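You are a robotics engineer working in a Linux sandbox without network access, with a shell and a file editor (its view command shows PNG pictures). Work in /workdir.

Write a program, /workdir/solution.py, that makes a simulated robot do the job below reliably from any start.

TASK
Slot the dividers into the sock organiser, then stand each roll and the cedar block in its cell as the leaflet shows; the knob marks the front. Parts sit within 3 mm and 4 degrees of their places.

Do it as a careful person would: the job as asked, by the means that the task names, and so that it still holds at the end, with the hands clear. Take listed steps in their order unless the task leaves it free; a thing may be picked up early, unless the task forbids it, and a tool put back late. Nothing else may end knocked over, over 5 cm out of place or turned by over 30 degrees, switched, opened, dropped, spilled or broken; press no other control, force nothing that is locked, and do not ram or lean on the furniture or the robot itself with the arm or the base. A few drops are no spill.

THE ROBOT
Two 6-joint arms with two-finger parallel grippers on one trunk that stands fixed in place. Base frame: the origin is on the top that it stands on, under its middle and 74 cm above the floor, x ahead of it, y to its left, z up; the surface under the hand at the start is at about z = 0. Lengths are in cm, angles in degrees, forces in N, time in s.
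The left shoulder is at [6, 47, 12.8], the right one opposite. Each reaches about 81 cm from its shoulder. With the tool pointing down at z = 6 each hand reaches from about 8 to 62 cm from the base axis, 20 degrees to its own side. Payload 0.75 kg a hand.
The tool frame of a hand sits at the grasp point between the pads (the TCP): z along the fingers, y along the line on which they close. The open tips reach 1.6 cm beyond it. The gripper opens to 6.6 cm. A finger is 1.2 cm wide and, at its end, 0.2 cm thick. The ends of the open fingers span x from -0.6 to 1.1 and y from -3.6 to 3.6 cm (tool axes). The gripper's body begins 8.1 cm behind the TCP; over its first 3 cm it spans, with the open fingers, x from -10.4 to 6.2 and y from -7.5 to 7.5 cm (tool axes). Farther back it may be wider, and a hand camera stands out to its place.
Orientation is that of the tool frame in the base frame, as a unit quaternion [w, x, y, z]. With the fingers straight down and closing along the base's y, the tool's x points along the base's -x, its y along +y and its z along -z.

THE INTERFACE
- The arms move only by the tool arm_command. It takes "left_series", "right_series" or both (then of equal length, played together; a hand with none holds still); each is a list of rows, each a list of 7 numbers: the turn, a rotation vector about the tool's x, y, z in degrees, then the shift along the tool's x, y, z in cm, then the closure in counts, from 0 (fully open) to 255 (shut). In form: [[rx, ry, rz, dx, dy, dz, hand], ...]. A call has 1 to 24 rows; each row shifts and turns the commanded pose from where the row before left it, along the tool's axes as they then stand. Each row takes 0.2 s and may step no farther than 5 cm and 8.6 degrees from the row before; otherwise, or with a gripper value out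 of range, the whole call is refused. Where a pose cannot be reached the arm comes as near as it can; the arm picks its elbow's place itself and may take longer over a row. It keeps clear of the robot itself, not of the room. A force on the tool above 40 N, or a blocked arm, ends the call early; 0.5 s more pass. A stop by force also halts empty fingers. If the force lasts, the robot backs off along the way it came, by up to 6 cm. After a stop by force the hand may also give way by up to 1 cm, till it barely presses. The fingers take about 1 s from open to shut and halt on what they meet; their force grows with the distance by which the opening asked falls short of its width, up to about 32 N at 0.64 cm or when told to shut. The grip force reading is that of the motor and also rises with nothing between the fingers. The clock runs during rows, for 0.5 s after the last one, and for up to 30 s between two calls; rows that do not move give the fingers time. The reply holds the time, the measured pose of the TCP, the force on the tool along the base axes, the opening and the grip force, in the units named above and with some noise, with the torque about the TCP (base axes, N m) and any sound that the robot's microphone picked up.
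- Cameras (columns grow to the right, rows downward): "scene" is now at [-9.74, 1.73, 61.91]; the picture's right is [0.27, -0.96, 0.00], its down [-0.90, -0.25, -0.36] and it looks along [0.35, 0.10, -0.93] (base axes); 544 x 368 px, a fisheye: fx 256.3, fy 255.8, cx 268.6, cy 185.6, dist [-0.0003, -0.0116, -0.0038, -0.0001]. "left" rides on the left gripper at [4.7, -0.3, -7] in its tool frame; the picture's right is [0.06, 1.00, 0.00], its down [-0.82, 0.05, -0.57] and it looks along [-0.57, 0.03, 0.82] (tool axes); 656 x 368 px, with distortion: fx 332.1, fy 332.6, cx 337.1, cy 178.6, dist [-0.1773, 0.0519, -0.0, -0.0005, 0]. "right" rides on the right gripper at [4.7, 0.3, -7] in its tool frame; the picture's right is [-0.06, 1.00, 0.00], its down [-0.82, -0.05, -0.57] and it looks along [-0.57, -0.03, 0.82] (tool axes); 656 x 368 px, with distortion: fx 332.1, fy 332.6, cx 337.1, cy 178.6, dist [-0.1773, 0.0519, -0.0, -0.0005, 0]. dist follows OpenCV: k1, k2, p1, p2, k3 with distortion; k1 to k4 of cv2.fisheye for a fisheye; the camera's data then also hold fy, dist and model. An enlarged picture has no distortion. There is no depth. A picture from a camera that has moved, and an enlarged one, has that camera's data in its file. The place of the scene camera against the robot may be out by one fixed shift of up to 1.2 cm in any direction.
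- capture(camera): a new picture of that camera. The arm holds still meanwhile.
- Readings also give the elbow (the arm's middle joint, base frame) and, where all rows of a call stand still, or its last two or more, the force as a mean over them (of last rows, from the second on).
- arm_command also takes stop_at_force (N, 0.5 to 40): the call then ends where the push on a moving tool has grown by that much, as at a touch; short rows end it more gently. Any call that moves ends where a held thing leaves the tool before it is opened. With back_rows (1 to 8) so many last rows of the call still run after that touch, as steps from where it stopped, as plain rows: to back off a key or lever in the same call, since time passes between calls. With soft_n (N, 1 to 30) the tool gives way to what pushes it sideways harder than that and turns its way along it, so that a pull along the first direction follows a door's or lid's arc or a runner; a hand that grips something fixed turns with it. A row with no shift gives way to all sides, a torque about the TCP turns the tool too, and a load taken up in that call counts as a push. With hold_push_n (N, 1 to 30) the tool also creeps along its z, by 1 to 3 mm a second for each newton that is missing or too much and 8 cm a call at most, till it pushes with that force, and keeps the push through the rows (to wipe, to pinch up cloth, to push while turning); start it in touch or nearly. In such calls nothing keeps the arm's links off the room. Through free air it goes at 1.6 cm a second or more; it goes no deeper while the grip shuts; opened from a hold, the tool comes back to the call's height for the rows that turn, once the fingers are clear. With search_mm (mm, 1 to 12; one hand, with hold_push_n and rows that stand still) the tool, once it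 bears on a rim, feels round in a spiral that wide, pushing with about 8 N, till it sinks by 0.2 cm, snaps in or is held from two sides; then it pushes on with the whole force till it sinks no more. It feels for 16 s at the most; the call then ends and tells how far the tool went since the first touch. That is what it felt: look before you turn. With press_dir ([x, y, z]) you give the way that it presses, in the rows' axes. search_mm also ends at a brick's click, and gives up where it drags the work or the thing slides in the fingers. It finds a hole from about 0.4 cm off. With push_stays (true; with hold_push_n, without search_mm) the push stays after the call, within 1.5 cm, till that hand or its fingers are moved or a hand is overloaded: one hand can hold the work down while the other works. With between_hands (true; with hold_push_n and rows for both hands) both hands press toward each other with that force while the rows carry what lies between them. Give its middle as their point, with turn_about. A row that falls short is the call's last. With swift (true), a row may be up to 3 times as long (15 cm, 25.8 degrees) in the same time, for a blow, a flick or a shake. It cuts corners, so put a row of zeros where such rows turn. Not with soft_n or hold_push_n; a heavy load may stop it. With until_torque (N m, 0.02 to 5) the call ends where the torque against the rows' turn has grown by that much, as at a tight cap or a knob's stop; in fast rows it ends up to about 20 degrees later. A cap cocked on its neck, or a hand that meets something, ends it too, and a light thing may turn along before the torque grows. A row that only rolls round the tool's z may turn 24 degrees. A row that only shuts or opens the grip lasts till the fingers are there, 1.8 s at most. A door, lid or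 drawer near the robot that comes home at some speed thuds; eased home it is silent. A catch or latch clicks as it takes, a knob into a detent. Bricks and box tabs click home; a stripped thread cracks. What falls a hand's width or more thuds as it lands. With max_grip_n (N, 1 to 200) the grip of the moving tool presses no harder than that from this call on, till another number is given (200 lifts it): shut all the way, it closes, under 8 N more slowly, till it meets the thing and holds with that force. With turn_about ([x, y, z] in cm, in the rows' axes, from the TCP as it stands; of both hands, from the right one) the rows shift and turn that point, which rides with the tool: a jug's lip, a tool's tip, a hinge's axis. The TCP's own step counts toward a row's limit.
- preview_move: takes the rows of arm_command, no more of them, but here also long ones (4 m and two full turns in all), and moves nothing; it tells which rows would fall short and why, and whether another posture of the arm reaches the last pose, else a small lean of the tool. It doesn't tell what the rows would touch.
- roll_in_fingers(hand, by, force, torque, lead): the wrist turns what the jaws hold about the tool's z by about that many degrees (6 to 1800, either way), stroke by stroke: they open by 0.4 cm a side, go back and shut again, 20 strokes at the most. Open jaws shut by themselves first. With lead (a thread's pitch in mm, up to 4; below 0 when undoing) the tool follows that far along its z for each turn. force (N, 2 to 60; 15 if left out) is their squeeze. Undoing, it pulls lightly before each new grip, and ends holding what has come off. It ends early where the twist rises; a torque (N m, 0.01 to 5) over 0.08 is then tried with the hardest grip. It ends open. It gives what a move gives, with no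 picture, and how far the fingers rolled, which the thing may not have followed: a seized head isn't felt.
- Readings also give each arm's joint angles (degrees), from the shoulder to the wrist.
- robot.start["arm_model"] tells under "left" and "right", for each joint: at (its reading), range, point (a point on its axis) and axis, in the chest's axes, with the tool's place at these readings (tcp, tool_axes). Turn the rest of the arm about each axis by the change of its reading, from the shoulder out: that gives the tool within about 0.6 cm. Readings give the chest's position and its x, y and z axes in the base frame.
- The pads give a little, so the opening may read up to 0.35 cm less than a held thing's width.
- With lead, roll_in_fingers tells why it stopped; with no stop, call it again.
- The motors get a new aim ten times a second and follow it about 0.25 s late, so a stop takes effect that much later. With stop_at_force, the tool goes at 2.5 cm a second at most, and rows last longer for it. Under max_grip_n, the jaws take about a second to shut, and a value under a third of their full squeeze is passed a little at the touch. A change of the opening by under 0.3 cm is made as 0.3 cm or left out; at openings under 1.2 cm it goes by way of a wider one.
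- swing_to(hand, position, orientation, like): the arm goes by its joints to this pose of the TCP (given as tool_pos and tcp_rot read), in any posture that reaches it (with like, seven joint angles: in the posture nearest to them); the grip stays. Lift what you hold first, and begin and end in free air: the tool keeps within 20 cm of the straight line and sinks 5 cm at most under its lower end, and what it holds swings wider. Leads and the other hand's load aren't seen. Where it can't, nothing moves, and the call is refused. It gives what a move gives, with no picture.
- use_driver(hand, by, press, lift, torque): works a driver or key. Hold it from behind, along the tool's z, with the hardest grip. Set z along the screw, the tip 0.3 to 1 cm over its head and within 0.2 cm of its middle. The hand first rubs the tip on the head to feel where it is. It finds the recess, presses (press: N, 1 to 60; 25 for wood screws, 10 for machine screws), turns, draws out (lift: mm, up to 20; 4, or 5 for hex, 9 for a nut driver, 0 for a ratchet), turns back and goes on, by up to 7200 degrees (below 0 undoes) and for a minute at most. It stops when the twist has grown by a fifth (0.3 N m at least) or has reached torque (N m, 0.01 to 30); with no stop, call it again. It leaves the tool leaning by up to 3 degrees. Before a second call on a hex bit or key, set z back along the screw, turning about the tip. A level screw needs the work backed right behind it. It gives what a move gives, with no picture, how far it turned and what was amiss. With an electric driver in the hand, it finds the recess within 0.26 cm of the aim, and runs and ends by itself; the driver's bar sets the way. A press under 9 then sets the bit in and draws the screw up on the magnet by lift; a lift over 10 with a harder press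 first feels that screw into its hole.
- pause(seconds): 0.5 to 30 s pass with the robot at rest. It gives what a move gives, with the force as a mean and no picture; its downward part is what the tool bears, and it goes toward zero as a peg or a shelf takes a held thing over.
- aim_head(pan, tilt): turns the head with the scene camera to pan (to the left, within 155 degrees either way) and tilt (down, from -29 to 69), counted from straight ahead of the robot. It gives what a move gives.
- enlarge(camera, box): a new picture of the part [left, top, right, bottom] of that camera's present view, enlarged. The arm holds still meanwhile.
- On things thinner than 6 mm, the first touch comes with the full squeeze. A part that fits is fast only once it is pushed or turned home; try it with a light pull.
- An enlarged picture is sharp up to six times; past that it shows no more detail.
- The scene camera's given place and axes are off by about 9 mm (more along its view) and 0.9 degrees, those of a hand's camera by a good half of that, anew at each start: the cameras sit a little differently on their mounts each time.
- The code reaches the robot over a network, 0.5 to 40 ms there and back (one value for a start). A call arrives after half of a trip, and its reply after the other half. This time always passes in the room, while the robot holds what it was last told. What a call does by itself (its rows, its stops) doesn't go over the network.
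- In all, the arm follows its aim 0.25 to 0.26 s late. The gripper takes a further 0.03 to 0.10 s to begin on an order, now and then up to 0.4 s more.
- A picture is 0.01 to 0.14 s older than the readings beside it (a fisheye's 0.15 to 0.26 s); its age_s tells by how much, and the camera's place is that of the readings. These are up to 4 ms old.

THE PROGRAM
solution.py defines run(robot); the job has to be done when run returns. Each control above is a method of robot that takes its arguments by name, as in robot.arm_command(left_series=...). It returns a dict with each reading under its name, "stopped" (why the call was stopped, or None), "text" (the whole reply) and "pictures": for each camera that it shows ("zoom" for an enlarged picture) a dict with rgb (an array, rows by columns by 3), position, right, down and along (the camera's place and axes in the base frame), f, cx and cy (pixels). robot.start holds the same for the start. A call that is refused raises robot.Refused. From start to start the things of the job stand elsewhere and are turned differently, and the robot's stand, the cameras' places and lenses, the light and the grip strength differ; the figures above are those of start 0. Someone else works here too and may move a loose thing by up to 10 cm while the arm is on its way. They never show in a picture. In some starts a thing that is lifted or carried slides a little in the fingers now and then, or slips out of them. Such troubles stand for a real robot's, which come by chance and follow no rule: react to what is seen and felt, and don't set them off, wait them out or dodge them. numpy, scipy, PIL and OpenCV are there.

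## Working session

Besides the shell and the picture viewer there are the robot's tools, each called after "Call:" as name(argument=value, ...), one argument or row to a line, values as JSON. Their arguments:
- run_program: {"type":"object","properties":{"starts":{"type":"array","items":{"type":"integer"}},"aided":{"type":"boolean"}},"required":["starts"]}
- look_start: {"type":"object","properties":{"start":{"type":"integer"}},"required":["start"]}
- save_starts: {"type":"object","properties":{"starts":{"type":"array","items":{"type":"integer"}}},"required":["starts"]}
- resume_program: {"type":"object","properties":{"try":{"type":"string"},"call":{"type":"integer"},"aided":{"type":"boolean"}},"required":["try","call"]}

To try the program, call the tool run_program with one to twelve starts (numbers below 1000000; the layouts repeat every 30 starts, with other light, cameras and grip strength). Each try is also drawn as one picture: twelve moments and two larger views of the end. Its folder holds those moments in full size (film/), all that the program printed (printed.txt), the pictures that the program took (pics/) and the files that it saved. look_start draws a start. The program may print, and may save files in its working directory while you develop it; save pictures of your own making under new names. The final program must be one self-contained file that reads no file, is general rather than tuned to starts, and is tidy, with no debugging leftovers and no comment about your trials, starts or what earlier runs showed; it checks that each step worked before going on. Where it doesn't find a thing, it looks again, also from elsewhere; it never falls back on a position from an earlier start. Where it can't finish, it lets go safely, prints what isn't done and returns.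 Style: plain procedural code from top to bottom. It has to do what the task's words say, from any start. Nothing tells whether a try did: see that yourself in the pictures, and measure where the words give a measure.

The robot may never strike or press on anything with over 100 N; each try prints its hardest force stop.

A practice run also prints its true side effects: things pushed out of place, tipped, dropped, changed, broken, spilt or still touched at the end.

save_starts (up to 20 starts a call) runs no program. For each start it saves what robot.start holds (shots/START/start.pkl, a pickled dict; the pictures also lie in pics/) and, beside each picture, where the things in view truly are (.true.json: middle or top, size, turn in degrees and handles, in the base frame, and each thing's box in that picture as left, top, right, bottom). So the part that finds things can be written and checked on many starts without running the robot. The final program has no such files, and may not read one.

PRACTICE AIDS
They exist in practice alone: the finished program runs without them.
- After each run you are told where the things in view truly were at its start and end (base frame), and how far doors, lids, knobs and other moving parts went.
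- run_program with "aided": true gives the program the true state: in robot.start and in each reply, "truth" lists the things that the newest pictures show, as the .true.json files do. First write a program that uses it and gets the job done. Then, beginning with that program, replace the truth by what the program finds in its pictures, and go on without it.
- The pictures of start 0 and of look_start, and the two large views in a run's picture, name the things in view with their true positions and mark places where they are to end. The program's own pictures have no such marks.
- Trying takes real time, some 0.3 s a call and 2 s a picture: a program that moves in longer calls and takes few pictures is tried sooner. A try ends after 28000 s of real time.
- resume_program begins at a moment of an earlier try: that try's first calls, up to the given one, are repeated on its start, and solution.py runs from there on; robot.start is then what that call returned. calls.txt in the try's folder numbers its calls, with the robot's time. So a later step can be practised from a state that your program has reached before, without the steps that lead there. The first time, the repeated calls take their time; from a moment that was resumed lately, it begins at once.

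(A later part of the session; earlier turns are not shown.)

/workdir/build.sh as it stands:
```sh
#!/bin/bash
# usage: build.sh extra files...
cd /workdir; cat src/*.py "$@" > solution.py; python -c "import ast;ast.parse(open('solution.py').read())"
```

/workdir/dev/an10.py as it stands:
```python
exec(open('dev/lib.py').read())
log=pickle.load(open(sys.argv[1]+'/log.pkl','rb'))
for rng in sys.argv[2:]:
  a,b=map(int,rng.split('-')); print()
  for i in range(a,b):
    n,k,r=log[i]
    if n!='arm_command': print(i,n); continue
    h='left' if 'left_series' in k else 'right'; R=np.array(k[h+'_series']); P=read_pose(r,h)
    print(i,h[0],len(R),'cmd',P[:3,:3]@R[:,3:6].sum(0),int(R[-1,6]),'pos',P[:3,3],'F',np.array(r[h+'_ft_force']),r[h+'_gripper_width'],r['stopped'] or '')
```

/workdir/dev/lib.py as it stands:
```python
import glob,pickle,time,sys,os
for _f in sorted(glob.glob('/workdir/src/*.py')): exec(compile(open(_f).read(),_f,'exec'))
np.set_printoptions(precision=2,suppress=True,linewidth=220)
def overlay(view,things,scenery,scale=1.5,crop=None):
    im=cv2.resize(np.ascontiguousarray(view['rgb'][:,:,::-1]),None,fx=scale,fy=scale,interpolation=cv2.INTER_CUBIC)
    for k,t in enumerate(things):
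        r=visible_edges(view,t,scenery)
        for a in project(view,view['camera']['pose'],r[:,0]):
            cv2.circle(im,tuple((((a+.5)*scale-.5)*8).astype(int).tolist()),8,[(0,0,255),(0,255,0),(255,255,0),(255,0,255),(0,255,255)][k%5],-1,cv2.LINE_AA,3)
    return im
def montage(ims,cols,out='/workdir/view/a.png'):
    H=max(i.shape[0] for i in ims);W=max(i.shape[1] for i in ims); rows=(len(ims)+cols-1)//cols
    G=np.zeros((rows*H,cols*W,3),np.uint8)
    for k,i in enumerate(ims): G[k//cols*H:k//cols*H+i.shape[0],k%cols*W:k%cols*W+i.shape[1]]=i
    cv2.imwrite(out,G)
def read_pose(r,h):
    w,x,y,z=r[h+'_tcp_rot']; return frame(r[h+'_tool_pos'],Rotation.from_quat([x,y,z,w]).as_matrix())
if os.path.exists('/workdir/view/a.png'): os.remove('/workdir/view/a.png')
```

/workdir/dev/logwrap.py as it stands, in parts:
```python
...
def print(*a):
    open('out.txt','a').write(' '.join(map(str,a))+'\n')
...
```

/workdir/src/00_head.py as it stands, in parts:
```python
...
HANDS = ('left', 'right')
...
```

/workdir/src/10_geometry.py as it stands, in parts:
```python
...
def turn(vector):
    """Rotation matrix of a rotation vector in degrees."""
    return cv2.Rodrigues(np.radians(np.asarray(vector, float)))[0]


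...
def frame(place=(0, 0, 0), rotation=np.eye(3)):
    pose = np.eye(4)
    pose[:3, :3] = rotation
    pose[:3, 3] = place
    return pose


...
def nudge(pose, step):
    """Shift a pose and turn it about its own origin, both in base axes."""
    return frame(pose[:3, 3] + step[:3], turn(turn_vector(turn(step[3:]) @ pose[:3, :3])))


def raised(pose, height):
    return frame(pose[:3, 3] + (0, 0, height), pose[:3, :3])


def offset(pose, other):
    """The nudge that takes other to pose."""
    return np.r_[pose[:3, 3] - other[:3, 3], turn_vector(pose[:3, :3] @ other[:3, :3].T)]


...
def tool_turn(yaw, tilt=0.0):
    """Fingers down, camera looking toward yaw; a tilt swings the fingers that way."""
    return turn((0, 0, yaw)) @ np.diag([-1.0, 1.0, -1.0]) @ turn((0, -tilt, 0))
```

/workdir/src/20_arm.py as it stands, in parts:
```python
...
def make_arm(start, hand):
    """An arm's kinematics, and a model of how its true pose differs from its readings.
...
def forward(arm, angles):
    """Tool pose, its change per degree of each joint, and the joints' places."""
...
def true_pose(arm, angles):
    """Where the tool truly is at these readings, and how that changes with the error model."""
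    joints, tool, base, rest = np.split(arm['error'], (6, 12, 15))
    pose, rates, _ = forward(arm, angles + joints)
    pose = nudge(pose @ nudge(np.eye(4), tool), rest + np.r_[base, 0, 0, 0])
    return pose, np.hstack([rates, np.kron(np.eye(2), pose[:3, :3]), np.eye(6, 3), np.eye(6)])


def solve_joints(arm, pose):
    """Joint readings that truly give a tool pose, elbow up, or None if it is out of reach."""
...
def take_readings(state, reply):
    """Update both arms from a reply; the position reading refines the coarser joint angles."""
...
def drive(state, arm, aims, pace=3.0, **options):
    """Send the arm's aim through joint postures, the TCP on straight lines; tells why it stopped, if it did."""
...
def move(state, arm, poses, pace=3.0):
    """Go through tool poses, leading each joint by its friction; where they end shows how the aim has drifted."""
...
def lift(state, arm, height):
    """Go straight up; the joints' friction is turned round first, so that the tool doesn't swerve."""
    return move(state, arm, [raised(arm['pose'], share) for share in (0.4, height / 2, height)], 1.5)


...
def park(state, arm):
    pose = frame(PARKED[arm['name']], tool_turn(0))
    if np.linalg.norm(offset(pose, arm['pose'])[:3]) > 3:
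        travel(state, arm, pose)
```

```bash
cd /workdir; for s in 3 2; do echo "#### $s"; grep -E '^(=====|RESULT|STOP|SOUND|lost|END|not done|cpu|\[)' runs/017_start$s/out.txt | cut -c1-190 | head -44; tail -1 runs/017_start$s/out.txt; done
```

```text
#### 3
[(6.666666666666667, 10.5), (6.666666666666667, 3.5), (0.0, 10.5), (0.0, 3.5), (-6.666666666666667, 3.5), (-6.666666666666667, 10.5), (-6.666666666666667, -3.5), (0.0, -10.5), (6.66666666666
===== 25 long l c3.0 al-3.5 ti0 yaw-87>-89 [43. 35.]>[39.  2.]
RESULT None long est [ 3.35 -0.01  3.2 ] true [3.4 0.  3.3] tilt 0 org [36.5, 2.0] -90.0 0.93 0
===== 70 long l c2.6 al-3.5 ti-5 yaw-87>-89 [39. 35.]>[33.  2.]
RESULT None long est [-3.33 -0.01  3.26] true [-3.3  0.   3.3] tilt 0 org [36.5, 2.0] -90.0 0.89 0
===== 116 short l c12.1 al-0.8 ti-30 yaw-87>-179 [31. 34.]>[36. -5.]
RESULT it did not go into its slots short est [ 0.08 -6.98  6.92] true [ 0.1 -7.   6.6] tilt 11 org [36.6, 1.9] -90.0 0.72 0
lost ['short']
===== 320 short l c3.2 al0.8 ti-5 yaw-85>6 [24. 44.]>[35.  8.]
STOP 341 stopped in row 3 (left hand): the force on the tool passed its limit at 40 N (the readings are from after the stop); the commanded pose is now the measured one
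STOP 378 stopped in row 3 (left hand): the force on the tool passed its limit at 40 N (the readings are from after the stop); the commanded pose is now the measured one
STOP 405 stopped in row 3 (left hand): the force on the tool passed its limit at 41 N (the readings are from after the stop); the commanded pose is now the measured one
STOP 430 stopped in row 3 (left hand): the force on the tool passed its limit at 40 N (the readings are from after the stop); the commanded pose is now the measured one
STOP 461 stopped in row 2 (left hand): the force on the tool passed its limit at 40 N (the readings are from after the stop); the commanded pose is now the measured one
STOP 484 stopped in row 3 (left hand): the force on the tool passed its limit at 42 N (the readings are from after the stop); the commanded pose is now the measured one
STOP 514 stopped in row 2 (left hand): the force on the tool passed its limit at 41 N (the readings are from after the stop); the commanded pose is now the measured one
RESULT it did not go into its slots short est [ 0.29 -6.91 10.1 ] true [ 0.19 -7.05  6.6 ] tilt 11 org [35.1, 14.1] -85.0 0.61 0
lost ['long', 'short']
===== 526 short l c2.1 al0.0 ti0 yaw6>6 [36.  7.]>[35.  7.]
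RESULT the fingers missed it short est [ 0.13 -7.23 10.1 ] true [ 0.19 -7.05  6.6 ] tilt 11 org [35.1, 14.1] -85.0 0.5 0
lost ['long', 'short']
===== 545 short l c2.1 al0.0 ti0 yaw6>6 [35.  7.]>[35.  7.]
RESULT the fingers missed it short est [-0.06 -7.24 10.1 ] true [ 0.19 -7.05  6.6 ] tilt 11 org [35.1, 14.1] -85.0 0.51 0
lost ['long', 'short']
===== 564 short l c2.1 al0.0 ti0 yaw6>6 [35.  7.]>[35.  7.]
RESULT the fingers missed it short est [-0.22 -7.25 10.1 ] true [ 0.19 -7.05  6.6 ] tilt 11 org [35.1, 14.1] -85.0 0.54 0
lost ['long', 'short']
===== 581 short l c2.1 al0.0 ti0 yaw6>6 [35.  7.]>[35.  7.]
RESULT the fingers missed it short est [-0.37 -7.26 10.1 ] true [ 0.19 -7.05  6.6 ] tilt 11 org [35.1, 14.1] -85.0 0.55 0
lost ['long', 'short']
===== 599 short l c3.8 al0.8 ti0 yaw95>6 [32. 45.]>[35. 14.]
RESULT None short est [-0.06 -0.07  3.28] true [ 0.  -0.   3.3] tilt 0 org [35.2, 14.1] -85.0 0.78 0
RESULT it was not found  0.15 0
lost ['short']
===== 671 white r c8.0 al0.0 ti5 yaw15>81 [ 34. -37.]>[16.  7.]
RESULT None white est [-18.88  -5.8    3.61] true [-18.87  -5.78   3.6 ] tilt 0 org [35.2, 14.1] -85.0 0.72 0.83
===== 703 white l c1.2 al0.0 ti0 yaw-84>-54 [16.  7.]>[40. 26.]
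RESULT None white est [ 6.94 10.25  4.39] true [ 7.04 10.42  4.4 ] tilt 0 org [35.2, 14.1] -85.0 0.64 0.93
===== 735 white l c1.6 al0.0 ti5 yaw-39>-39 [40. 25.]>[40. 26.]
RESULT None white est [ 6.83 10.29  4.4 ] true [ 6.84 10.44  4.4 ] tilt 0 org [35.2, 14.1] -85.0 0.55 0.95
===== 773 white l c1.5 al0.0 ti5 yaw-39>-39 [40. 25.]>[40. 26.]
RESULT None white est [ 6.89 10.26  4.39] true [ 6.94 10.43  4.4 ] tilt 0 org [35.2, 14.1] -85.0 0.58 0.95
===== 803 white l c1.5 al0.0 ti5 yaw-39>-39 [40. 25.]>[40. 26.]
RESULT None white est [ 6.8  10.25  4.4 ] true [ 6.83 10.34  4.4 ] tilt 0 org [35.2, 14.1] -85.0 0.56 0.94
cpu 210 wall 1038
#### 2
[(6.666666666666667, 10.5), (6.666666666666667, 3.5), (0.0, 3.5), (0.0, 10.5), (-6.666666666666667, 3.5), (-6.666666666666667, 10.5), (-6.666666666666667, -3.5), (0.0, -10.5), (6.66666666666
===== 23 long l c8.4 al-3.5 ti25 yaw-90>-90 [44. 25.]>[42. -8.]
RESULT None long est [ 3.34 -0.11  3.21] true [ 3.4 -0.1  3.3] tilt 0 org [36.5, -8.0] -90.0 0.88 0
===== 92 long l c3.9 al-3.5 ti10 yaw-90>-90 [40. 25.]>[36. -8.]
RESULT None long est [-3.34 -0.05  3.24] true [-3.3  0.   3.3] tilt 0 org [36.5, -8.0] -90.0 0.9 0
===== 133 short l c12.3 al0.0 ti10 yaw-90>-0 [32. 25.]>[39. -1.]
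RESULT None short est [-0.01  7.    3.32] true [0.1 7.  3.3] tilt 0 org [36.5, -8.0] -90.0 0.94 0
===== 200 short r c2.0 al0.0 ti5 yaw-0>-0 [39. -1.]>[ 39. -15.]
RESULT it did not go into its slots short est [-0.08 -7.12  9.82] true [ 0.2 -7.   6.6] tilt 11 org [36.5, -8.0] -90.0 0.81 0
lost ['short']
RESULT it was not found  0.23 0
lost ['short']
===== 397 short l c12.0 al0.0 ti10 yaw-90>-0 [28. 25.]>[39. -1.]
RESULT None short est [-0.01  7.01  3.33] true [-0.   7.   3.3] tilt 0 org [36.6, -8.0] -90.0 0.94 0
===== 481 short r c2.1 al0.0 ti5 yaw-0>-0 [39. -1.]>[39. -8.]
RESULT it did not go into its slots short est [-0.08  0.22  6.56] true [0.1 0.2 7.3] tilt 21 org [36.6, -8.0] -90.0 0.37 0
lost ['short', 'short']
RESULT it was not found  0.45 0
lost ['short', 'short']
===== 650 short l c4.3 al0.0 ti10 yaw-90>-0 [36. 25.]>[39. -1.]
RESULT None short est [-0.    6.99  3.3 ] true [0.1 7.  3.3] tilt 0 org [36.6, -8.0] -90.0 0.95 0
===== 729 white r c5.5 al0.0 ti25 yaw0>45 [ 37. -47.]>[46.  2.]
RESULT it was not where it had been white est [ -2.67 -39.79   4.  ] true [ -4.8 -37.7   4. ] tilt 0 org [36.6, -8.0] -90.0 0.28 0.3
lost ['short', 'short']
===== 741 white r c5.4 al0.0 ti25 yaw0>45 [ 36. -48.]>[46.  2.]
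RESULT it was not where it had been white est [ -2.76 -39.74   4.  ] true [ -4.8 -37.7   4. ] tilt 0 org [36.6, -8.0] -90.0 0.28 0.25
lost ['short', 'short']
===== 751 white r c5.4 al0.0 ti25 yaw0>45 [ 36. -48.]>[46.  2.]
RESULT it was not where it had been white est [ -2.95 -39.85   4.  ] true [ -4.8 -37.7   4. ] tilt 0 org [36.6, -8.0] -90.0 0.28 0.28
lost ['short', 'short']
===== 761 white r c5.4 al0.0 ti25 yaw0>45 [ 36. -48.]>[46.  2.]
RESULT it was not where it had been white est [ -2.78 -39.77   4.  ] true [ -4.8 -37.7   4. ] tilt 0 org [36.6, -8.0] -90.0 0.29 0.34
lost ['short', 'short']
===== 771 white r c5.4 al0.0 ti25 yaw0>45 [ 36. -48.]>[46.  2.]
RESULT it was not where it had been white est [ -2.8  -39.74   4.  ] true [ -4.8 -37.7   4. ] tilt 0 org [36.6, -8.0] -90.0 0.28 0.32
lost ['short', 'short']
===== 781 white r c5.4 al0.0 ti25 yaw0>45 [ 36. -48.]>[46.  2.]
RESULT it was not where it had been white est [ -2.74 -39.77   4.  ] true [ -4.8 -37.7   4. ] tilt 0 org [36.6, -8.0] -90.0 0.27 0.35
lost ['short', 'short']
===== 791 white r c2.6 al0.0 ti10 yaw15>75 [ 45. -31.]>[46. -5.]
STOP 817 stopped in row 3 (right hand): the force on the tool passed its limit at 40 N (the readings are from after the stop); the commanded pose is now the measured one
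STOP 828 stopped in row 3 (right hand): the force on the tool passed its limit at 40 N (the readings are from after the stop); the commanded pose is now the measured one
RESULT it was not where it had been put white est [6.68 3.51 4.38] true [ 6.4 -0.7  4.4] tilt 0 org [36.6, -8.0] -90.0 0.1 0.01
lost ['short', 'short']
cpu 190 wall 964
```

```bash
cd /workdir && awk '/===== 116/,/===== 320/' runs/017_start3/out.txt | grep -v '^  fit' | cut -c1-150; awk '/===== 116/,/===== 320/' runs/017_start3/out.txt | tail -32 | grep fit | cut -c1-170 | head -14;  awk '/===== 200/,/RESULT/' runs/017_start2/out.txt | grep -v '^  fit' | cut -c1-150;  awk '/===== 481/,/RESULT/' runs/017_start2/out.txt | grep -v '^  fit' | cut -c1-150
```

```text
===== 116 short l c12.1 al-0.8 ti-30 yaw-87>-179 [31. 34.]>[36. -5.]
at grasp [-0.11  0.01 -0.02  0.15 -0.01 -0.25]
above [ 1.15  0.12  6.28 -0.34 -0.37 -0.12] slid [-0.02 -0.01  0.04 -0.86  0.23  0.15]
hover 5.0 [-0.12 -0.06  5.82 -0.45 -0.09 -0.22]
hover 5.0 [-0.01  0.01  5.71  0.14  0.04  0.11]
entered [-0.16 -0.1   4.44  0.15 -0.75  0.16]
hover 5.0 [-0.03  0.01  5.35 -0.26  0.04 -0.21]
entered [ 0.02  0.    4.82 -0.4  -0.53 -0.02]
hover 5.0 [ 0.03  0.02  5.38  0.25 -0.03  0.08]
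entered [-0.16 -0.12  4.25 -0.04 -0.57 -0.08]
hover 5.0 [-0.02 -0.02  5.32  0.13 -0.18 -0.15]
entered [-0.09 -0.12  4.    0.01 -1.2  -0.08]
hover 2.5 [ 0.07  0.03  3.23 -0.19 -0.2  -0.06]
entered [ 0.05 -0.04  3.21 -0.09 -1.15 -0.08]
hover 2.5 [ 0.09 -0.05  3.22 -0.26 -0.39  0.06]
hover 2.5 [ 0.   -0.01  3.19 -0.21 -0.09 -0.24]
entered [ 0.01 -0.08  3.15 -0.32 -1.14  0.08]
hover 2.5 [-0.   -0.02  3.16 -0.1   0.02 -0.15]
entered [ 0.01 -0.08  3.13 -0.22 -1.26  0.06]
hover 2.5 [-0.   -0.02  3.17 -0.04 -0.22  0.04]
entered [ 0.   -0.07  3.14 -0.13 -1.19 -0.02]
hover 2.5 [ 0.01 -0.    3.16 -0.05  0.08  0.07]
entered [ 0.03 -0.08  3.13 -0.13 -1.29 -0.15]
hover 2.5 [ 0.03 -0.02  3.14 -0.39 -0.19 -0.1 ]
entered [ 0.04 -0.05  3.12 -0.42 -1.23 -0.06]
hover 2.5 [ 0.03 -0.03  3.17 -0.25 -0.15 -0.03]
entered [ 0.04 -0.05  3.15 -0.33 -1.13 -0.02]
RESULT it did not go into its slots short est [ 0.08 -6.98  6.92] true [ 0.1 -7.   6.6] tilt 11 org [36.6, 1.9] -90.0 0.72 0
lost ['short']
===== 320 short l c3.2 al0.8 ti-5 yaw-85>6 [24. 44.]>[35.  8.]
===== 1163 green l c1.3 al0.0 ti-5 yaw-69>-24 [16.  7.]>[27. 24.]
at grasp [-0.05 -0.07 -0.08  0.11  0.15 -0.08]
above [-0.02 -0.23  6.33  0.17  1.    0.03] slid [ 0.02  0.   -0.   -0.12  0.72 -0.  ]
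low [-0.02 -0.07  0.64  0.6   0.89  0.03] slid [ 0.04 -0.    0.01 -0.12  1.63  0.  ]
down [-0.07 -0.02  0.03 -0.01  0.4  -0.34]
left [ 0.02 -0.11 -0.02  0.06  0.05  0.  ]
RESULT None green est [-6.64 10.39  4.36] true [-6.71 10.42  4.4 ] tilt 0 org [35.2, 14.1] -85.0 0.35 0.7
===== 1190 cedar r c17.4 al0.0 ti5 yaw30>81 [ 34. -29.]>[16.  7.]
at grasp [-0.04  0.1  -0.09 -0.05  0.12  0.01]
above [ 0.04 -0.23  6.52 -0.12  0.15  0.07] slid [ 0.03  0.   -0.01 -0.23  0.12  0.  ]
low [-0.06  0.02  0.62 -0.07 -0.08 -0.16] slid [ 0.02  0.01 -0.01 -0.24  0.15  0.  ]
down [ 0.02  0.14  0.03  0.54  0.07 -0.02]
left [-0.04  0.11  0.02 -0.02  0.15 -0.03]
RESULT None cedar est [-19.04  -5.89   3.52] true [-18.99  -5.97   3.5 ] tilt 0 org [35.2, 14.1] -85.0 0.87 0.85
===== 1225 cedar l c10.6 al0.0 ti30 yaw-84>-129 [16.  7.]>[28. 10.]
at grasp [-0.01  0.01 -0.09 -0.05 -0.16  0.09]
above [ 0.07 -0.24  6.39 -0.23  0.61 -0.17] slid [-0.01  0.   -0.01  0.18 -0.08 -0.01]
low [-0.15 -0.14  0.76 -0.04  0.01 -0.62] slid [ 0.    0.   -0.04  0.21  0.3  -0.01]
down [ 0.02  0.01  0.05 -0.33  0.18  0.53]
left [ 0.06 -0.05  0.03  0.01  0.03 -0.01]
RESULT None cedar est [-6.61 -3.55  4.31] true [-6.63 -3.54  4.3 ] tilt 0 org [35.2, 14.1] -85.0 0.63 0.89
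===== 1257 purple r c2.8 al0.0 ti15 yaw60>81 [ 26. -21.]>[36.  4.]
at grasp [-0.11 -0.06 -0.11 -0.33  0.32  0.36]
above [-0.04 -0.11  5.93 -0.33  1.25  0.18] slid [ 0.02  0.02  0.01 -0.34  0.5   0.01]
low [-0.06 -0.15  0.53 -0.25 -0.2  -0.  ] slid [ 0.02  0.01 -0.01 -0.16  0.58  0.01]
down [ 0.12  0.04  0.13  0.23 -0.23  0.04]
left [ 0.11  0.13  0.02 -0.01  0.02  0.02]
RESULT None purple est [  0.11 -10.37   4.6 ] true [  0.21 -10.26   4.6 ] tilt 0 org [35.2, 14.1] -85.0 0.47 0.6
===== 1296 red r c10.9 al0.0 ti5 yaw45>81 [ 34. -21.]>[16.  7.]
at grasp [-0.08 -0.05 -0.03 -0.04  0.    0.02]
above [ 0.16 -0.02  6.17 -0.73  0.22 -0.31] slid [ 0.    0.   -0.07 -0.14  0.39  0.01]
low [-0.03  0.13  0.54  0.63 -0.23 -0.  ] slid [-0.01  0.   -0.08 -0.1   0.06  0.01]
down [ 0.09  0.07  0.05  0.31 -0.06  0.01]
left [ 0.09  0.09  0.02 -0.16  0.14  0.01]
RESULT None red est [-18.91  -5.91   3.82] true [-18.88  -5.88   3.8 ] tilt 0 org [35.2, 14.1] -85.0 0.71 0.53
===== 1332 red l c4.3 al0.0 ti10 yaw-84>-84 [16.  7.]>[42.  5.]
at grasp [ 0.03  0.03  0.05  0.03 -0.02  0.11]
above [-0.18 -0.15  5.93  0.32  1.03 -0.06] slid [-0.03 -0.02  0.    0.25 -0.16 -0.  ]
RESULT it slipped out of the fingers red est [  6.59 -10.34   4.95] true [  6.73 -10.33   4.6 ] tilt 0 org [35.2, 14.1] -85.0 0.46 0.0
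lost ['long', 'short', 'short']
===== 1363 red l c2.5 al0.0 ti10 yaw-24>-23 [42.  5.]>[42.  5.]
at grasp [-0.09 -0.41  2.16 -0.62 -0.82 -1.07]
RESULT the fingers missed it red est [  6.38 -10.32   4.95] true [  6.75 -10.49   4.6 ] tilt 0 org [35.0, 14.5] -84.0 0.49 0.79
lost ['long', 'short', 'short']
===== 1380 red l c2.5 al0.0 ti10 yaw-24>-23 [42.  5.]>[42.  5.]
at grasp [ 0.05 -0.36  2.33 -0.65 -0.81 -0.7 ]
RESULT the fingers missed it red est [  6.4  -10.33   4.95] true [  6.76 -10.39   4.6 ] tilt 0 org [35.0, 14.5] -84.0 0.49 0.8
lost ['long', 'short', 'short']
===== 1396 red l c2.4 al0.0 ti10 yaw-24>-23 [42.  5.]>[42.  5.]
at grasp [ 0.02 -0.37  2.23 -0.79 -0.62 -0.55]
RESULT the fingers missed it red est [  6.39 -10.34   4.95] true [  6.86 -10.4    4.6 ] tilt 0 org [34.9, 14.6] -84.0 0.49 0.79
lost ['long', 'short', 'short']
===== 1412 red l c2.4 al0.0 ti10 yaw-24>-23 [42.  5.]>[42.  5.]
at grasp [-0.02 -0.48  2.02 -0.63 -0.89 -0.79]
RESULT the fingers missed it red est [  6.39 -10.33   4.95] true [  6.67 -10.28   4.6 ] tilt 0 org [34.9, 14.6] -84.0 0.48 0.79
lost ['long', 'short', 'short']
END [('organiser', np.float32(0.81), 0), ('long', np.float32(0.4), 0), ('long', np.float32(0.48), 0), ('short', np.float32(0.22), 0), ('short', np.flo
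not done ['long', 'long', 'short', 'short', 'white', 'red']
cpu 210 wall 1038
  fit478@1430 yel:64/0.58 | yel[ 0.  0. -0.  0.  0.  0.]
  fit479@1430 gre:34/0.43 | gre[ 0. -0.  0.  0. -0.  0.]
  fit480@1430 ced:46/0.60 | ced[ 0.  0. -0. -0.  0. -0.]
  fit481@1430 pur:54/0.48 | pur[ 0. -0.  0. -0.  0. -0.]
  fit482@1430 red:39/0.73 | red[-0.06 -0.   -0.    0.   -0.    0.  ]
  fit483@1432 org:574/0.81 | org[0. 0. 0. 0. 0. 0.]
  fit484@1435 lon:161/0.48 | lon[-0.    0.01  0.    0.    0.   -0.  ]
  fit485@1435 sho:232/0.71 | sho[ 0. -0.  0. -0. -0. -0.]
  fit486@1435 whi:58/0.62 | whi[-0. -0. -0. -0.  0. -0.]
  fit487@1435 whi:82/0.60 | whi[-0. -0. -0.  0. -0.  0.]
  fit488@1435 bla:49/0.47 | bla[-0.  0. -0.  0.  0.  0.]
  fit489@1435 bla:74/0.44 | bla[ 0.  0. -0.  0. -0.  0.]
  fit490@1435 yel:64/0.57 | yel[ 0.   -0.01 -0.   -0.   -0.    0.  ]
  fit491@1435 gre:34/0.42 | gre[ 0.01 -0.02 -0.   -0.    0.    0.  ]
===== 200 short r c2.0 al0.0 ti5 yaw-0>-0 [39. -1.]>[ 39. -15.]
at grasp [ 0.02 -0.08  0.03  0.14 -0.17  0.07]
above [ 1.16  0.21  6.05 -0.08  0.6   0.09] slid [-0.   -0.   -0.05 -0.01  0.37  0.13]
hover 5.0 [-0.08 -0.04  5.57 -0.23 -0.42 -0.03]
entered [ 0.18  0.14  5.1   0.69 -0.94 -0.07]
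hover 5.0 [-0.03 -0.03  5.53  0.04  0.35 -0.16]
entered [-0.09  0.15  4.87 -0.12 -0.15  0.41]
hover 5.0 [ 0.09 -0.02  5.61  0.11 -0.   -0.1 ]
hover 5.0 [ 0.05  0.06  5.54  0.19  0.04 -0.12]
entered [-0.16  0.17  4.23 -0.07 -4.   -0.31]
hover 5.0 [ 0.01  0.14  5.52  0.59 -0.58  0.21]
hover 5.0 [-0.06  0.06  5.54  0.13 -0.02  0.22]
entered [-0.06  0.04  3.5  -0.2  -6.19 -0.05]
hover 5.0 [ 0.11 -0.01  5.37 -0.2  -4.17 -0.18]
hover 5.0 [ 0.03  0.05  5.35 -0.03 -0.7  -0.13]
entered [ 0.04 -0.02  3.68 -0.09 -5.81 -0.04]
hover 5.0 [ 0.04  0.08  5.33  0.13 -3.44 -0.21]
hover 5.0 [ 0.1  -0.07  5.44 -0.05 -0.47  0.05]
entered [-0.01  0.11  3.74  0.05 -6.46 -0.41]
hover 5.0 [ 0.15  0.04  5.48 -0.33 -3.77  0.18]
hover 5.0 [ 0.05 -0.03  5.54 -0.02 -0.58  0.06]
entered [-0.03  0.07  3.59  0.18 -6.46  0.06]
RESULT it did not go into its slots short est [-0.08 -7.12  9.82] true [ 0.2 -7.   6.6] tilt 11 org [36.5, -8.0] -90.0 0.81 0
===== 481 short r c2.1 al0.0 ti5 yaw-0>-0 [39. -1.]>[39. -8.]
at grasp [-0.06 -0.03 -0.18 -0.1   0.18 -0.04]
above [ 1.16  0.05  6.42 -0.55  1.05 -0.21] slid [ 0.01 -0.01 -0.01  0.45  1.24  0.2 ]
hover 5.0 [ 0.01 -0.02  5.36 -0.35 -0.2   0.13]
entered [-0.12  0.19  4.22 -0.21 -2.25 -0.42]
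hover 5.0 [-0.03 -0.03  5.46  0.42 -0.14  0.5 ]
hover 5.0 [-0.01  0.09  5.71  0.58 -0.3   0.09]
entered [-0.15  0.15  4.26 -0.11 -1.75 -0.3 ]
hover 5.0 [ 0.01 -0.    5.65  0.14 -0.17  0.31]
hover 5.0 [ 0.02  0.01  5.46  0.18 -0.05  0.16]
entered [-0.13  0.13  4.12 -0.12 -2.54 -0.63]
hover 5.0 [ 0.06 -0.1   5.6   0.14 -0.32  0.24]
hover 5.0 [ 0.03  0.12  5.34  0.15 -0.29  0.36]
entered [-0.07  0.15  3.46 -0.1  -4.83 -0.3 ]
hover 2.5 [ 0.01  0.19  3.19  0.21 -1.45  0.14]
hover 2.5 [-0.01  0.04  2.98  0.45 -0.18 -0.29]
entered [-0.01  0.01  2.8   0.47 -2.84 -0.38]
RESULT it did not go into its slots short est [-0.08  0.22  6.56] true [0.1 0.2 7.3] tilt 21 org [36.6, -8.0] -90.0 0.37 0
```

```bash
cd /workdir && awk '/===== 200/{f=1} f{print} /RESULT/{if(f)exit}' runs/017_start2/out.txt | cut -c1-200 | sed -n 2,16p; cat > dev/an11.py <<'E'
exec(open('dev/lib.py').read())
log=pickle.load(open(sys.argv[1]+'/log.pkl','rb'))
a,b=map(int,sys.argv[2].split('-')); name=sys.argv[3]
for i in range(a,b):
    n,k,r=log[i]
    if n=='enlarge' and r.get('truth'):
        o=[t for t in r['truth'] if t['name']=='sock organiser']
        print(i,[(t['centre'],t['yaw'],t['tilt']) for t in r['truth'] if name in t['name'] and t['centre'][2]>4.7],[(t['centre'][:2],t['yaw']) for t in o])
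E
python dev/an11.py runs/017_start2 215-330 short | head -12;  python dev/an11.py runs/017_start3 295-322 short
```

```text
  fit43@206 sho:80/0.93 org:501/0.74 lon:210/0.73 lon:303/0.74 | rig[-0.2   0.06 -0.08 -0.2  -0.12 -0.08] sho[-0.01  0.01  0.   -0.   -0.    0.04] org[ 0. -0.  0.  0.  0.  0.]
at grasp [ 0.02 -0.08  0.03  0.14 -0.17  0.07]
  fit44@216 sho:127/0.77 org:672/0.76 lon:311/0.84 lon:191/0.77 | rig[ 0.06  0.04 -0.04  0.11  0.01 -0.07] sho[ 0.05  0.04  0.01  0.13  0.38 -0.19] org[-0.03 -0.02  0.    0.    0.   -0.06]
above [ 1.16  0.21  6.05 -0.08  0.6   0.09] slid [-0.   -0.   -0.05 -0.01  0.37  0.13]
  fit45@224 sho:117/0.71 org:634/0.77 lon:291/0.81 lon:206/0.74 | rig[ 0.   -0.02 -0.    0.05  0.01  0.05] sho[-0.06 -0.03  0.03 -0.16 -0.31  0.07] org[ 0.   -0.    0.    0.    0.    0.02]
hover 5.0 [-0.08 -0.04  5.57 -0.23 -0.42 -0.03]
  fit46@231 sho:119/0.80 org:634/0.79 lon:286/0.81 lon:200/0.78 | rig[ 0.01  0.02  0.01 -0.03  0.04 -0.  ] sho[ 0.05  0.03 -0.03  0.22 -0.63 -0.06] org[0.01 0.   0.   0.   0.   0.01]
entered [ 0.18  0.14  5.1   0.69 -0.94 -0.07]
  fit47@240 sho:120/0.82 org:635/0.77 lon:288/0.81 lon:208/0.74 | rig[ 0.    0.03 -0.01  0.    0.03 -0.03] sho[ 0.01  0.03 -0.01  0.05  0.1  -0.04] org[0.01 0.   0.   0.   0.   0.01]
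hover 5.0 [-0.03 -0.03  5.53  0.04  0.35 -0.16]
  fit48@246 sho:116/0.81 org:619/0.75 lon:279/0.82 lon:230/0.78 | rig[-0.02  0.02  0.03  0.04 -0.07 -0.07] sho[-0.03  0.03  0.02 -0.26  0.18  0.05] org[-0.   -0.    0.    0.    0.    0.01]
entered [-0.09  0.15  4.87 -0.12 -0.15  0.41]
  fit49@255 sho:120/0.80 org:638/0.76 lon:293/0.81 lon:202/0.76 | rig[ 0.01  0.01  0.   -0.04  0.01 -0.01] sho[ 0.02  0.01 -0.02  0.13  0.05 -0.09] org[-0.01  0.    0.    0.    0.   -0.02]
hover 5.0 [ 0.09 -0.02  5.61  0.11 -0.   -0.1 ]
  fit50@260 sho:120/0.80 org:642/0.76 lon:288/0.82 lon:204/0.76 | rig[-0.   -0.   -0.01  0.    0.02 -0.01] sho[-0.01 -0.    0.01 -0.03  0.14 -0.03] org[ 0.   -0.    0.    0.    0.    0.01]
215 [([38.9, -14.8, 9.3], 0.0, 0)] [([36.5, -8.0], -90.0)]
223 [([37.8, -15.0, 8.8], 0.0, 3)] [([36.5, -8.0], -90.0)]
230 [([38.0, -14.9, 8.3], 0.0, 1)] [([36.5, -8.0], -90.0)]
239 [([37.8, -15.1, 8.8], 0.0, 0)] [([36.5, -8.0], -90.0)]
245 [([37.8, -14.9, 8.1], 1.0, 1)] [([36.5, -8.0], -90.0)]
254 [([37.9, -15.1, 8.9], 0.0, 1)] [([36.5, -8.0], -90.0)]
259 [([37.9, -15.0, 8.8], 0.0, 1)] [([36.5, -8.0], -90.0)]
266 [([37.7, -14.9, 7.6], -1.0, 5)] [([36.5, -8.0], -90.0)]
278 [([37.9, -14.9, 8.8], 0.0, 2)] [([36.5, -8.0], -90.0)]
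282 [([37.8, -15.0, 8.8], 0.0, 1)] [([36.5, -8.0], -90.0)]
291 [([37.9, -15.0, 6.8], 0.0, 10)] [([36.5, -8.0], -90.0)]
303 [([38.0, -15.1, 8.7], 0.0, 7)] [([36.5, -8.0], -90.0)]
298 [([38.0, -5.2, 6.5], -180.0, 12)] [([36.6, 1.9], -90.0)]
305 [([37.9, -5.2, 6.5], -180.0, 12)] [([36.6, 1.9], -90.0)]
309 [([37.9, -5.2, 6.5], -180.0, 12)] [([36.6, 1.9], -90.0)]
315 [([37.3, 8.3, 7.6], -174.0, 7)] [([35.0, 14.9], -85.0)]
316 [([37.3, 8.3, 7.6], -174.0, 7)] [([35.0, 14.9], -85.0)]
317 [([37.3, 8.3, 7.6], -174.0, 7)] [([35.0, 14.9], -85.0)]
318 [([37.3, 8.3, 7.6], -174.0, 7)] [([35.0, 14.9], -85.0)]
319 [([37.3, 8.3, 7.6], -174.0, 7)] [([35.0, 14.9], -85.0)]
```

```bash
cd /workdir && python dev/an10.py runs/017_start2 216-229 232-244 | cut -c1-110; python dev/an10.py runs/017_start3 306-314 | cut -c1-110; awk '/===== 703/{f=1} f{print} /RESULT/{if(f)exit}' runs/017_start3/out.txt | cut -c1-150
```

```text
216 r 3 cmd [-0.51 -0.17 -0.44] 255 pos [ 38.51 -14.83  10.33] F [9.8 9.1 2.4] 0.29 
217 r 3 cmd [-0.51  0.01  0.46] 255 pos [ 37.92 -14.83  10.41] F [11.1 10.9 -0.4] 0.29 
218 r 3 cmd [-0.13  0.02  0.4 ] 255 pos [ 37.72 -14.91  10.83] F [11.3 10.9 -0.2] 0.29 
219 r 3 cmd [0.02 0.09 0.07] 255 pos [ 37.69 -14.94  10.86] F [ 6.3  7.4 -0.8] 0.29 
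220 r 3 cmd [0.04 0.11 0.04] 255 pos [ 37.73 -14.95  10.88] F [ 1.   0.6 -1.5] 0.29 
221 r 3 cmd [0.01 0.11 0.03] 255 pos [ 37.73 -14.79  10.95] F [ 6.9  7.4 -1.3] 0.29 
222 capture
223 enlarge
224 r 2 cmd [ 0.07  0.02 -0.4 ] 255 pos [ 37.73 -14.63  10.98] F [ 3.1  3.  -0.4] 0.29 
225 r 2 cmd [ 0.07 -0.09 -0.4 ] 255 pos [ 37.84 -14.58  10.93] F [-2.6 -2.   0.3] 0.29 
226 r 2 cmd [-0.01 -0.13 -0.4 ] 255 pos [ 37.9  -14.65  10.78] F [-1.6 -0.8  2. ] 0.29 
227 r 2 cmd [-0.05 -0.08 -0.4 ] 255 pos [ 37.86 -14.7   10.66] F [-0.4 -0.7  6. ] 0.29 
228 r 2 cmd [-0.02 -0.04 -0.4 ] 255 pos [ 37.96 -14.66  10.51] F [-2.4 -1.7  9.2] 0.29 

232 r 3 cmd [-0.16 -0.09 -0.8 ] 255 pos [ 38.03 -14.63  11.61] F [9.  9.8 1.2] 0.29 
233 r 3 cmd [-0.15 -0.1  -0.57] 255 pos [ 37.96 -14.73  11.58] F [5.3 4.  2.4] 0.29 
234 r 3 cmd [-0.1  -0.03 -0.54] 255 pos [ 37.8  -14.72  11.2 ] F [3.1 2.9 4.7] 0.29 
235 r 3 cmd [ 0.01 -0.03 -0.24] 255 pos [ 37.68 -14.76  11.  ] F [-1.7 -1.8  2.2] 0.29 
236 r 3 cmd [ 0.1  -0.01 -0.08] 255 pos [ 37.7  -14.94  10.75] F [-7.6 -6.7  0.1] 0.29 
237 r 3 cmd [0.08 0.12 0.12] 255 pos [ 37.79 -14.82  10.94] F [-1.1 -2.7  1.5] 0.29 
238 capture
239 enlarge
240 r 2 cmd [ 0.02  0.02 -0.4 ] 255 pos [ 37.87 -14.62  10.8 ] F [0.6 0.1 3.9] 0.29 
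241 r 2 cmd [-0.04 -0.12 -0.4 ] 255 pos [ 37.83 -14.63  10.46] F [2.  2.7 6.1] 0.29 
242 r 2 cmd [-0.01 -0.12 -0.4 ] 255 pos [ 37.75 -14.67  10.31] F [-3.5 -2.5  6.6] 0.29 
243 r 2 cmd [ 0.05 -0.09 -0.4 ] 255 pos [ 37.73 -14.67  10.26] F [-1.8 -0.4 11.1] 0.29 

306 l 2 cmd [-0.01  0.01 -0.4 ] 255 pos [37.46 -6.31  8.66] F [ 3.4 -9.6 10.1] 0.31 
307 l 2 cmd [-0.01  0.01 -0.4 ] 255 pos [37.46 -6.33  8.65] F [  5.9 -15.2  15.8] 0.31 
308 capture
309 enlarge
310 l 4 cmd [0.33 0.01 1.68] 255 pos [37.5  -6.24  9.16] F [-10.7  25.1  -3.6] 0.31 
311 l 1 cmd [ 0.  0. -0.] 162 pos [37.51 -6.25  9.15] F [-10.6  24.9  -4.8] 2.42 
312 l 24 cmd [-25.18  11.68   5.48] 162 pos [35.18 25.31 18.94] F [ 9.4 -8.8  1.6] 2.42 
313 l 13 cmd [-7.57 11.82  3.62] 162 pos [34.35 40.06 23.4 ] F [-4.3  1.5 -5.9] 2.42 
===== 703 white l c1.2 al0.0 ti0 yaw-84>-54 [16.  7.]>[40. 26.]
  fit283@708 whi:65/0.64 org:198/0.70 | lef[ 0.04 -0.01  0.03 -0.01 -0.08 -0.01] whi[-0.04  0.08  0.   -0.   -0.   -0.01] org[-0.   -0.    0.    0.   
at grasp [-0.11  0.05 -0.07 -0.12  0.05 -0.06]
  fit284@717 whi:97/0.58 org:765/0.79 lon:171/0.51 lon:201/0.44 sho:165/0.78 | lef[ 0.04 -0.04  0.06 -0.09 -0.01  0.1 ] whi[ 0.02 -0.09  0.09 -0.13  0
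above [ 0.02 -0.25  6.37 -0.55  1.01  0.29] slid [-0.03 -0.05 -0.02  0.46  0.28  0.01]
  fit285@724 whi:79/0.61 org:759/0.79 lon:154/0.55 lon:179/0.47 sho:143/0.70 | lef[-0.01  0.04  0.04 -0.08 -0.04  0.02] whi[-0.    0.02  0.05 -0.38 -0
low [-0.11 -0.02  0.72 -0.37 -0.23  0.01] slid [-0.04 -0.04 -0.04  0.43 -0.12  0.01]
down [ 0.23 -0.2   0.05 -0.24 -0.56  0.19]
  fit286@735 whi:83/0.64 org:816/0.78 lon:163/0.51 lon:192/0.45 sho:175/0.76 | lef[-0.03 -0.03  0.06 -0.07  0.    0.03] whi[ 0.26 -0.24  0.01 -0.03  0
left [ 0.27 -0.25  0.01 -0.02  0.09 -0.02]
RESULT None white est [ 6.94 10.25  4.39] true [ 7.04 10.42  4.4 ] tilt 0 org [35.2, 14.1] -85.0 0.64 0.93
```

```bash
cd /workdir && cat > dev/an12.py <<'E'
exec(open('dev/lib.py').read())
log=pickle.load(open(sys.argv[1]+'/log.pkl','rb')); h=sys.argv[2]; a,b=map(int,sys.argv[3].split('-'))
st={x:make_arm(log[0][2],x) for x in HANDS}; arm=st[h]
import builtins
take_readings(st,log[a][2]); cmd=forward(arm,arm['angles'])[0]; aim=arm['angles'].copy()
for i in range(a+1,b):
    n,k,r=log[i]
    if n!='arm_command' or h+'_series' not in k: continue
    q0=arm['angles']; take_readings(st,r); q=arm['angles']; aim0=aim.copy()
    for row in k[h+'_series']: cmd=cmd@frame(row[3:6],turn(row[:3]))
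    for _ in range(5):
        P,J,_=forward(arm,aim); aim=aim+np.linalg.solve(J,offset(cmd,P))
    J=forward(arm,q)[1]; w=np.r_[np.array(r[h+'_ft_force'])/100,np.radians(r[h+'_moment'])]
    tau=-J.T@w*180/np.pi
    print(i,len(k[h+'_series']),'daim',(aim-aim0)[[0,1,2,4]],'dq',(q-q0)[[0,1,2,4]],'lead',(aim-q)[[0,1,2,4]],'tau',tau[[0,1,2,4]])
E
python dev/an12.py runs/017_start2 right 213-262
```

```text
216 3 daim [ 0.44 -0.86  2.22 -1.67] dq [ 0.3   0.04  2.2  -1.72] lead [ 0.14 -0.9   0.02  0.05] tau [0.23 1.2  4.33 2.46]
217 3 daim [ 0.5  -1.3   1.11 -0.46] dq [ 0.65 -0.76  1.01 -0.16] lead [-0.01 -1.44  0.12 -0.24] tau [ 0.1  -0.13  4.05  2.77]
218 3 daim [ 0.12 -0.75  0.38 -0.26] dq [ 0.02 -1.11  0.89 -0.6 ] lead [ 0.09 -1.08 -0.4   0.1 ] tau [ 0.21 -0.14  4.09  2.76]
219 3 daim [ 0.07  0.01 -0.14 -0.01] dq [ 0.   -0.03 -0.02  0.15] lead [ 0.16 -1.04 -0.52 -0.06] tau [-0.26 -0.55  2.17  1.54]
220 3 daim [ 0.07  0.03 -0.12 -0.12] dq [-0.04 -0.01 -0.03 -0.02] lead [ 0.28 -1.   -0.61 -0.16] tau [ 0.14 -0.99 -0.47 -0.14]
221 3 daim [ 0.1   0.04 -0.1  -0.11] dq [ 0.22  0.   -0.12 -0.15] lead [ 0.16 -0.97 -0.59 -0.13] tau [-0.09 -0.73  2.17  1.66]
224 2 daim [-0.19  0.39  0.19 -0.51] dq [ 0.1  -0.06  0.06 -0.41] lead [-0.13 -0.52 -0.45 -0.24] tau [ 0.04 -0.3   0.92  0.65]
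225 2 daim [-0.26  0.42  0.13 -0.2 ] dq [-0.15  0.    0.11 -0.49] lead [-0.24 -0.11 -0.43  0.06] tau [-0.27  0.33 -0.58 -0.38]
226 2 daim [-0.15  0.43  0.1   0.07] dq [-0.23  0.19 -0.    0.  ] lead [-0.16  0.13 -0.32  0.13] tau [-0.26  0.84  0.1  -0.33]
227 2 daim [ 0.01  0.37  0.22 -0.1 ] dq [-0.01  0.07  0.13 -0.01] lead [-0.15  0.44 -0.23  0.04] tau [ 0.1   2.69  1.58 -0.07]
228 2 daim [ 0.01  0.37  0.22 -0.24] dq [-0.06  0.23 -0.04 -0.24] lead [-0.08  0.58  0.03  0.05] tau [-0.2   3.78  1.62 -0.74]
231 5 daim [ 0.14 -2.39 -2.67  2.7 ] dq [-0.04 -0.42 -2.17  2.93] lead [ 0.11 -1.39 -0.48 -0.18] tau [-0.26 -1.96  0.21  0.91]
232 3 daim [-0.01  0.42  0.91 -0.8 ] dq [ 0.02 -0.08  0.73 -1.04] lead [ 0.08 -0.89 -0.3   0.06] tau [-0.24  0.35  3.74  2.32]
233 3 daim [ 0.04  0.4   0.48 -0.19] dq [-0.02  0.    0.03  0.3 ] lead [ 0.14 -0.5   0.15 -0.44] tau [0.42 1.04 2.44 1.21]
234 3 daim [ 0.    0.46  0.34 -0.25] dq [ 0.14  0.04  0.69 -0.68] lead [-0.   -0.07 -0.2  -0.01] tau [0.11 1.85 2.29 0.58]
235 3 daim [-0.12  0.44 -0.22  0.33] dq [-0.01  0.21  0.05  0.23] lead [-0.11  0.16 -0.47  0.08] tau [ 0.02  0.6  -0.39 -0.81]
236 3 daim [-0.12  0.29 -0.29  0.21] dq [-0.28  0.41 -0.17  0.52] lead [ 0.06  0.04 -0.59 -0.23] tau [-0.35 -0.32 -3.02 -2.17]
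237 3 daim [ 0.08 -0.01 -0.2  -0.12] dq [ 0.02 -0.01 -0.35  0.07] lead [ 0.12  0.04 -0.44 -0.42] tau [ 0.52  0.22 -0.72 -0.92]
240 2 daim [ 0.09  0.17  0.55 -0.87] dq [ 0.17  0.03  0.27 -0.96] lead [ 0.04  0.18 -0.16 -0.33] tau [ 0.21  1.47  1.01 -0.15]
241 2 daim [-0.03  0.21  0.47 -0.36] dq [ 0.04  0.06  0.59 -0.76] lead [-0.02  0.33 -0.28  0.06] tau [-0.14  2.59  2.55  0.5 ]
242 2 daim [-0.05  0.31  0.31 -0.23] dq [ 0.15  0.02  0.27 -0.15] lead [-0.22  0.62 -0.25 -0.01] tau [-0.45  3.11  0.98 -0.51]
243 2 daim [-0.16  0.37  0.22 -0.29] dq [0.02 0.06 0.01 0.02] lead [-0.4   0.93 -0.04 -0.33] tau [-0.5   4.74  2.65 -0.37]
246 5 daim [ 0.46 -3.05 -2.65  3.25] dq [-0.06 -0.37 -2.44  3.16] lead [ 0.13 -1.75 -0.24 -0.24] tau [ 0.24 -2.33 -0.55  0.93]
247 3 daim [-0.17 -0.    1.39 -1.62] dq [-0.02 -0.42  0.91 -1.43] lead [-0.02 -1.33  0.24 -0.43] tau [0.   0.36 4.05 2.54]
248 3 daim [-0.16  0.29  0.73 -0.6 ] dq [-0.05 -0.05  1.27 -1.1 ] lead [-0.14 -0.99 -0.3   0.06] tau [-0.46  0.22  4.08  2.59]
249 3 daim [-0.12  0.3  -0.24  0.27] dq [-0.12 -0.01 -0.06  0.53] lead [-0.14 -0.68 -0.48 -0.2 ] tau [-0.53 -0.66  0.39  0.32]
250 3 daim [-0.04  0.31 -0.2  -0.11] dq [-0.01 -0.02 -0.02 -0.11] lead [-0.18 -0.36 -0.66 -0.2 ] tau [-0.29 -1.03 -2.31 -1.49]
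251 3 daim [-0.03  0.32 -0.18 -0.04] dq [-0.1   0.01 -0.07 -0.28] lead [-0.11 -0.05 -0.76  0.05] tau [-0.36  0.32  0.18 -0.27]
252 3 daim [ 0.04  0.32 -0.12  0.15] dq [ 0.01  0.39 -0.41  0.5 ] lead [-0.08 -0.12 -0.47 -0.3 ] tau [ 0.04 -0.58 -3.16 -2.2 ]
255 3 daim [ 0.09  0.03  0.14 -0.11] dq [-0.03 -0.01  0.01 -0.29] lead [ 0.05 -0.08 -0.34 -0.11] tau [-0.16  0.82  0.13 -0.55]
256 3 daim [0.12 0.04 0.13 0.1 ] dq [0.12 0.01 0.01 0.1 ] lead [ 0.04 -0.06 -0.22 -0.11] tau [-0.05  1.66  2.3   0.82]
257 3 daim [0.03 0.03 0.12 0.03] dq [ 0.01  0.02  0.11 -0.1 ] lead [ 0.07 -0.05 -0.22  0.02] tau [-0.02  1.58  2.3   0.73]
260 2 daim [ 0.05  0.18  0.53 -0.63] dq [-0.    0.06  0.47 -0.6 ] lead [ 0.12  0.07 -0.16 -0.01] tau [-0.02  1.68  1.81  0.32]
261 2 daim [ 0.05  0.25  0.41 -0.54] dq [ 0.02  0.14  0.42 -0.31] lead [ 0.15  0.18 -0.16 -0.25] tau [0.18 1.52 1.57 0.2 ]
```

```bash
cd /workdir && cat > dev/exp7.py <<'E'
def step2(state,arm,pose,drop,gain,F,rows):
    miss=np.clip(gain*offset(pose,arm['pose']),-.5,.5); miss[2]=-drop
    ch=np.linalg.solve(true_pose(arm,arm['angles'])[1][:,:6],miss)
    kick=np.where(np.abs(ch)>.04,F*np.sign(ch)-np.clip(arm['play'],-F,F),0)*np.minimum(np.abs(ch)/.12,1)
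    q0=arm['angles']; a0=arm['aim']; aim=a0+ch+kick
    drive(state,arm,[a0+kick+ch*(i+1)/rows for i in range(rows)] if rows>1 else [aim,aim])
    dq=arm['angles']-q0
    arm['play']=np.where(np.abs(dq)>.2,np.sign(dq)*F,np.clip(arm['play']+aim-a0-dq,-F,F))
def _run(robot):
    state={'robot':robot,**{h:make_arm(robot.start,h) for h in HANDS}}; take_readings(state,robot.start)
    for h in HANDS: park(state,state[h])
    rng=np.random.default_rng(0); R={}
    F1=np.array([.08,.6,.15,0,0,0]); F2=np.array([0,.6,0,0,0,0]); F3=np.array([.1,.7,.25,.1,.1,.1])
    V=[('k0',.7,F1*0,1),('F1',.7,F1,1),('F2',.7,F2,1),('F3',.7,F3,1),('F1g4',.4,F1,1),('F1r4',.7,F1,4)]
    for h,sd in (('left',1),('right',-1)):
        arm=state[h]
        for x,y,yaw,tilt in ((37,2,0,0),(38,15,0,5),(33,0,-90,-5)):
            P=frame((x,y*sd,16),tool_turn(yaw*sd,tilt))
            if solve_joints(arm,raised(P,3)) is None: P=frame((x-2,y*sd+2*sd,16),tool_turn(yaw*sd,tilt))
            for rep in range(2):
              for name,g,F,rows in V:
                lift(state,arm,1.5); move(state,arm,[nudge(raised(P,3.2),np.r_[rng.normal(size=2)*.2,0,0,0,0]),raised(P,2.4)]); 
                arm['play']=F*np.array([0,1,1,0,-1,0]); E=[]
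                for i in range(7):
                    z=arm['pose'][2,3]; step2(state,arm,P,.35,g,F,rows); e=offset(arm['pose'],P); e[2]=z-arm['pose'][2,3]; E.append(e)
                R.setdefault(name,[]).append(E)
        park(state,arm)
    for k,E in R.items():
        E=np.array(E); print(k,'xy rms by step',np.sqrt((E[:,:,:2]**2).sum(2).mean(0))*10,'dz',E[:,:,2].mean(0),'dz sd',E[:,:,2].std(0).mean().round(2),'ang',np.sqrt((E[:,3:,3:]**2).mean((0,1))))
E
./build.sh dev/logwrap.py dev/exp7.py
```

```text
(no output)
```

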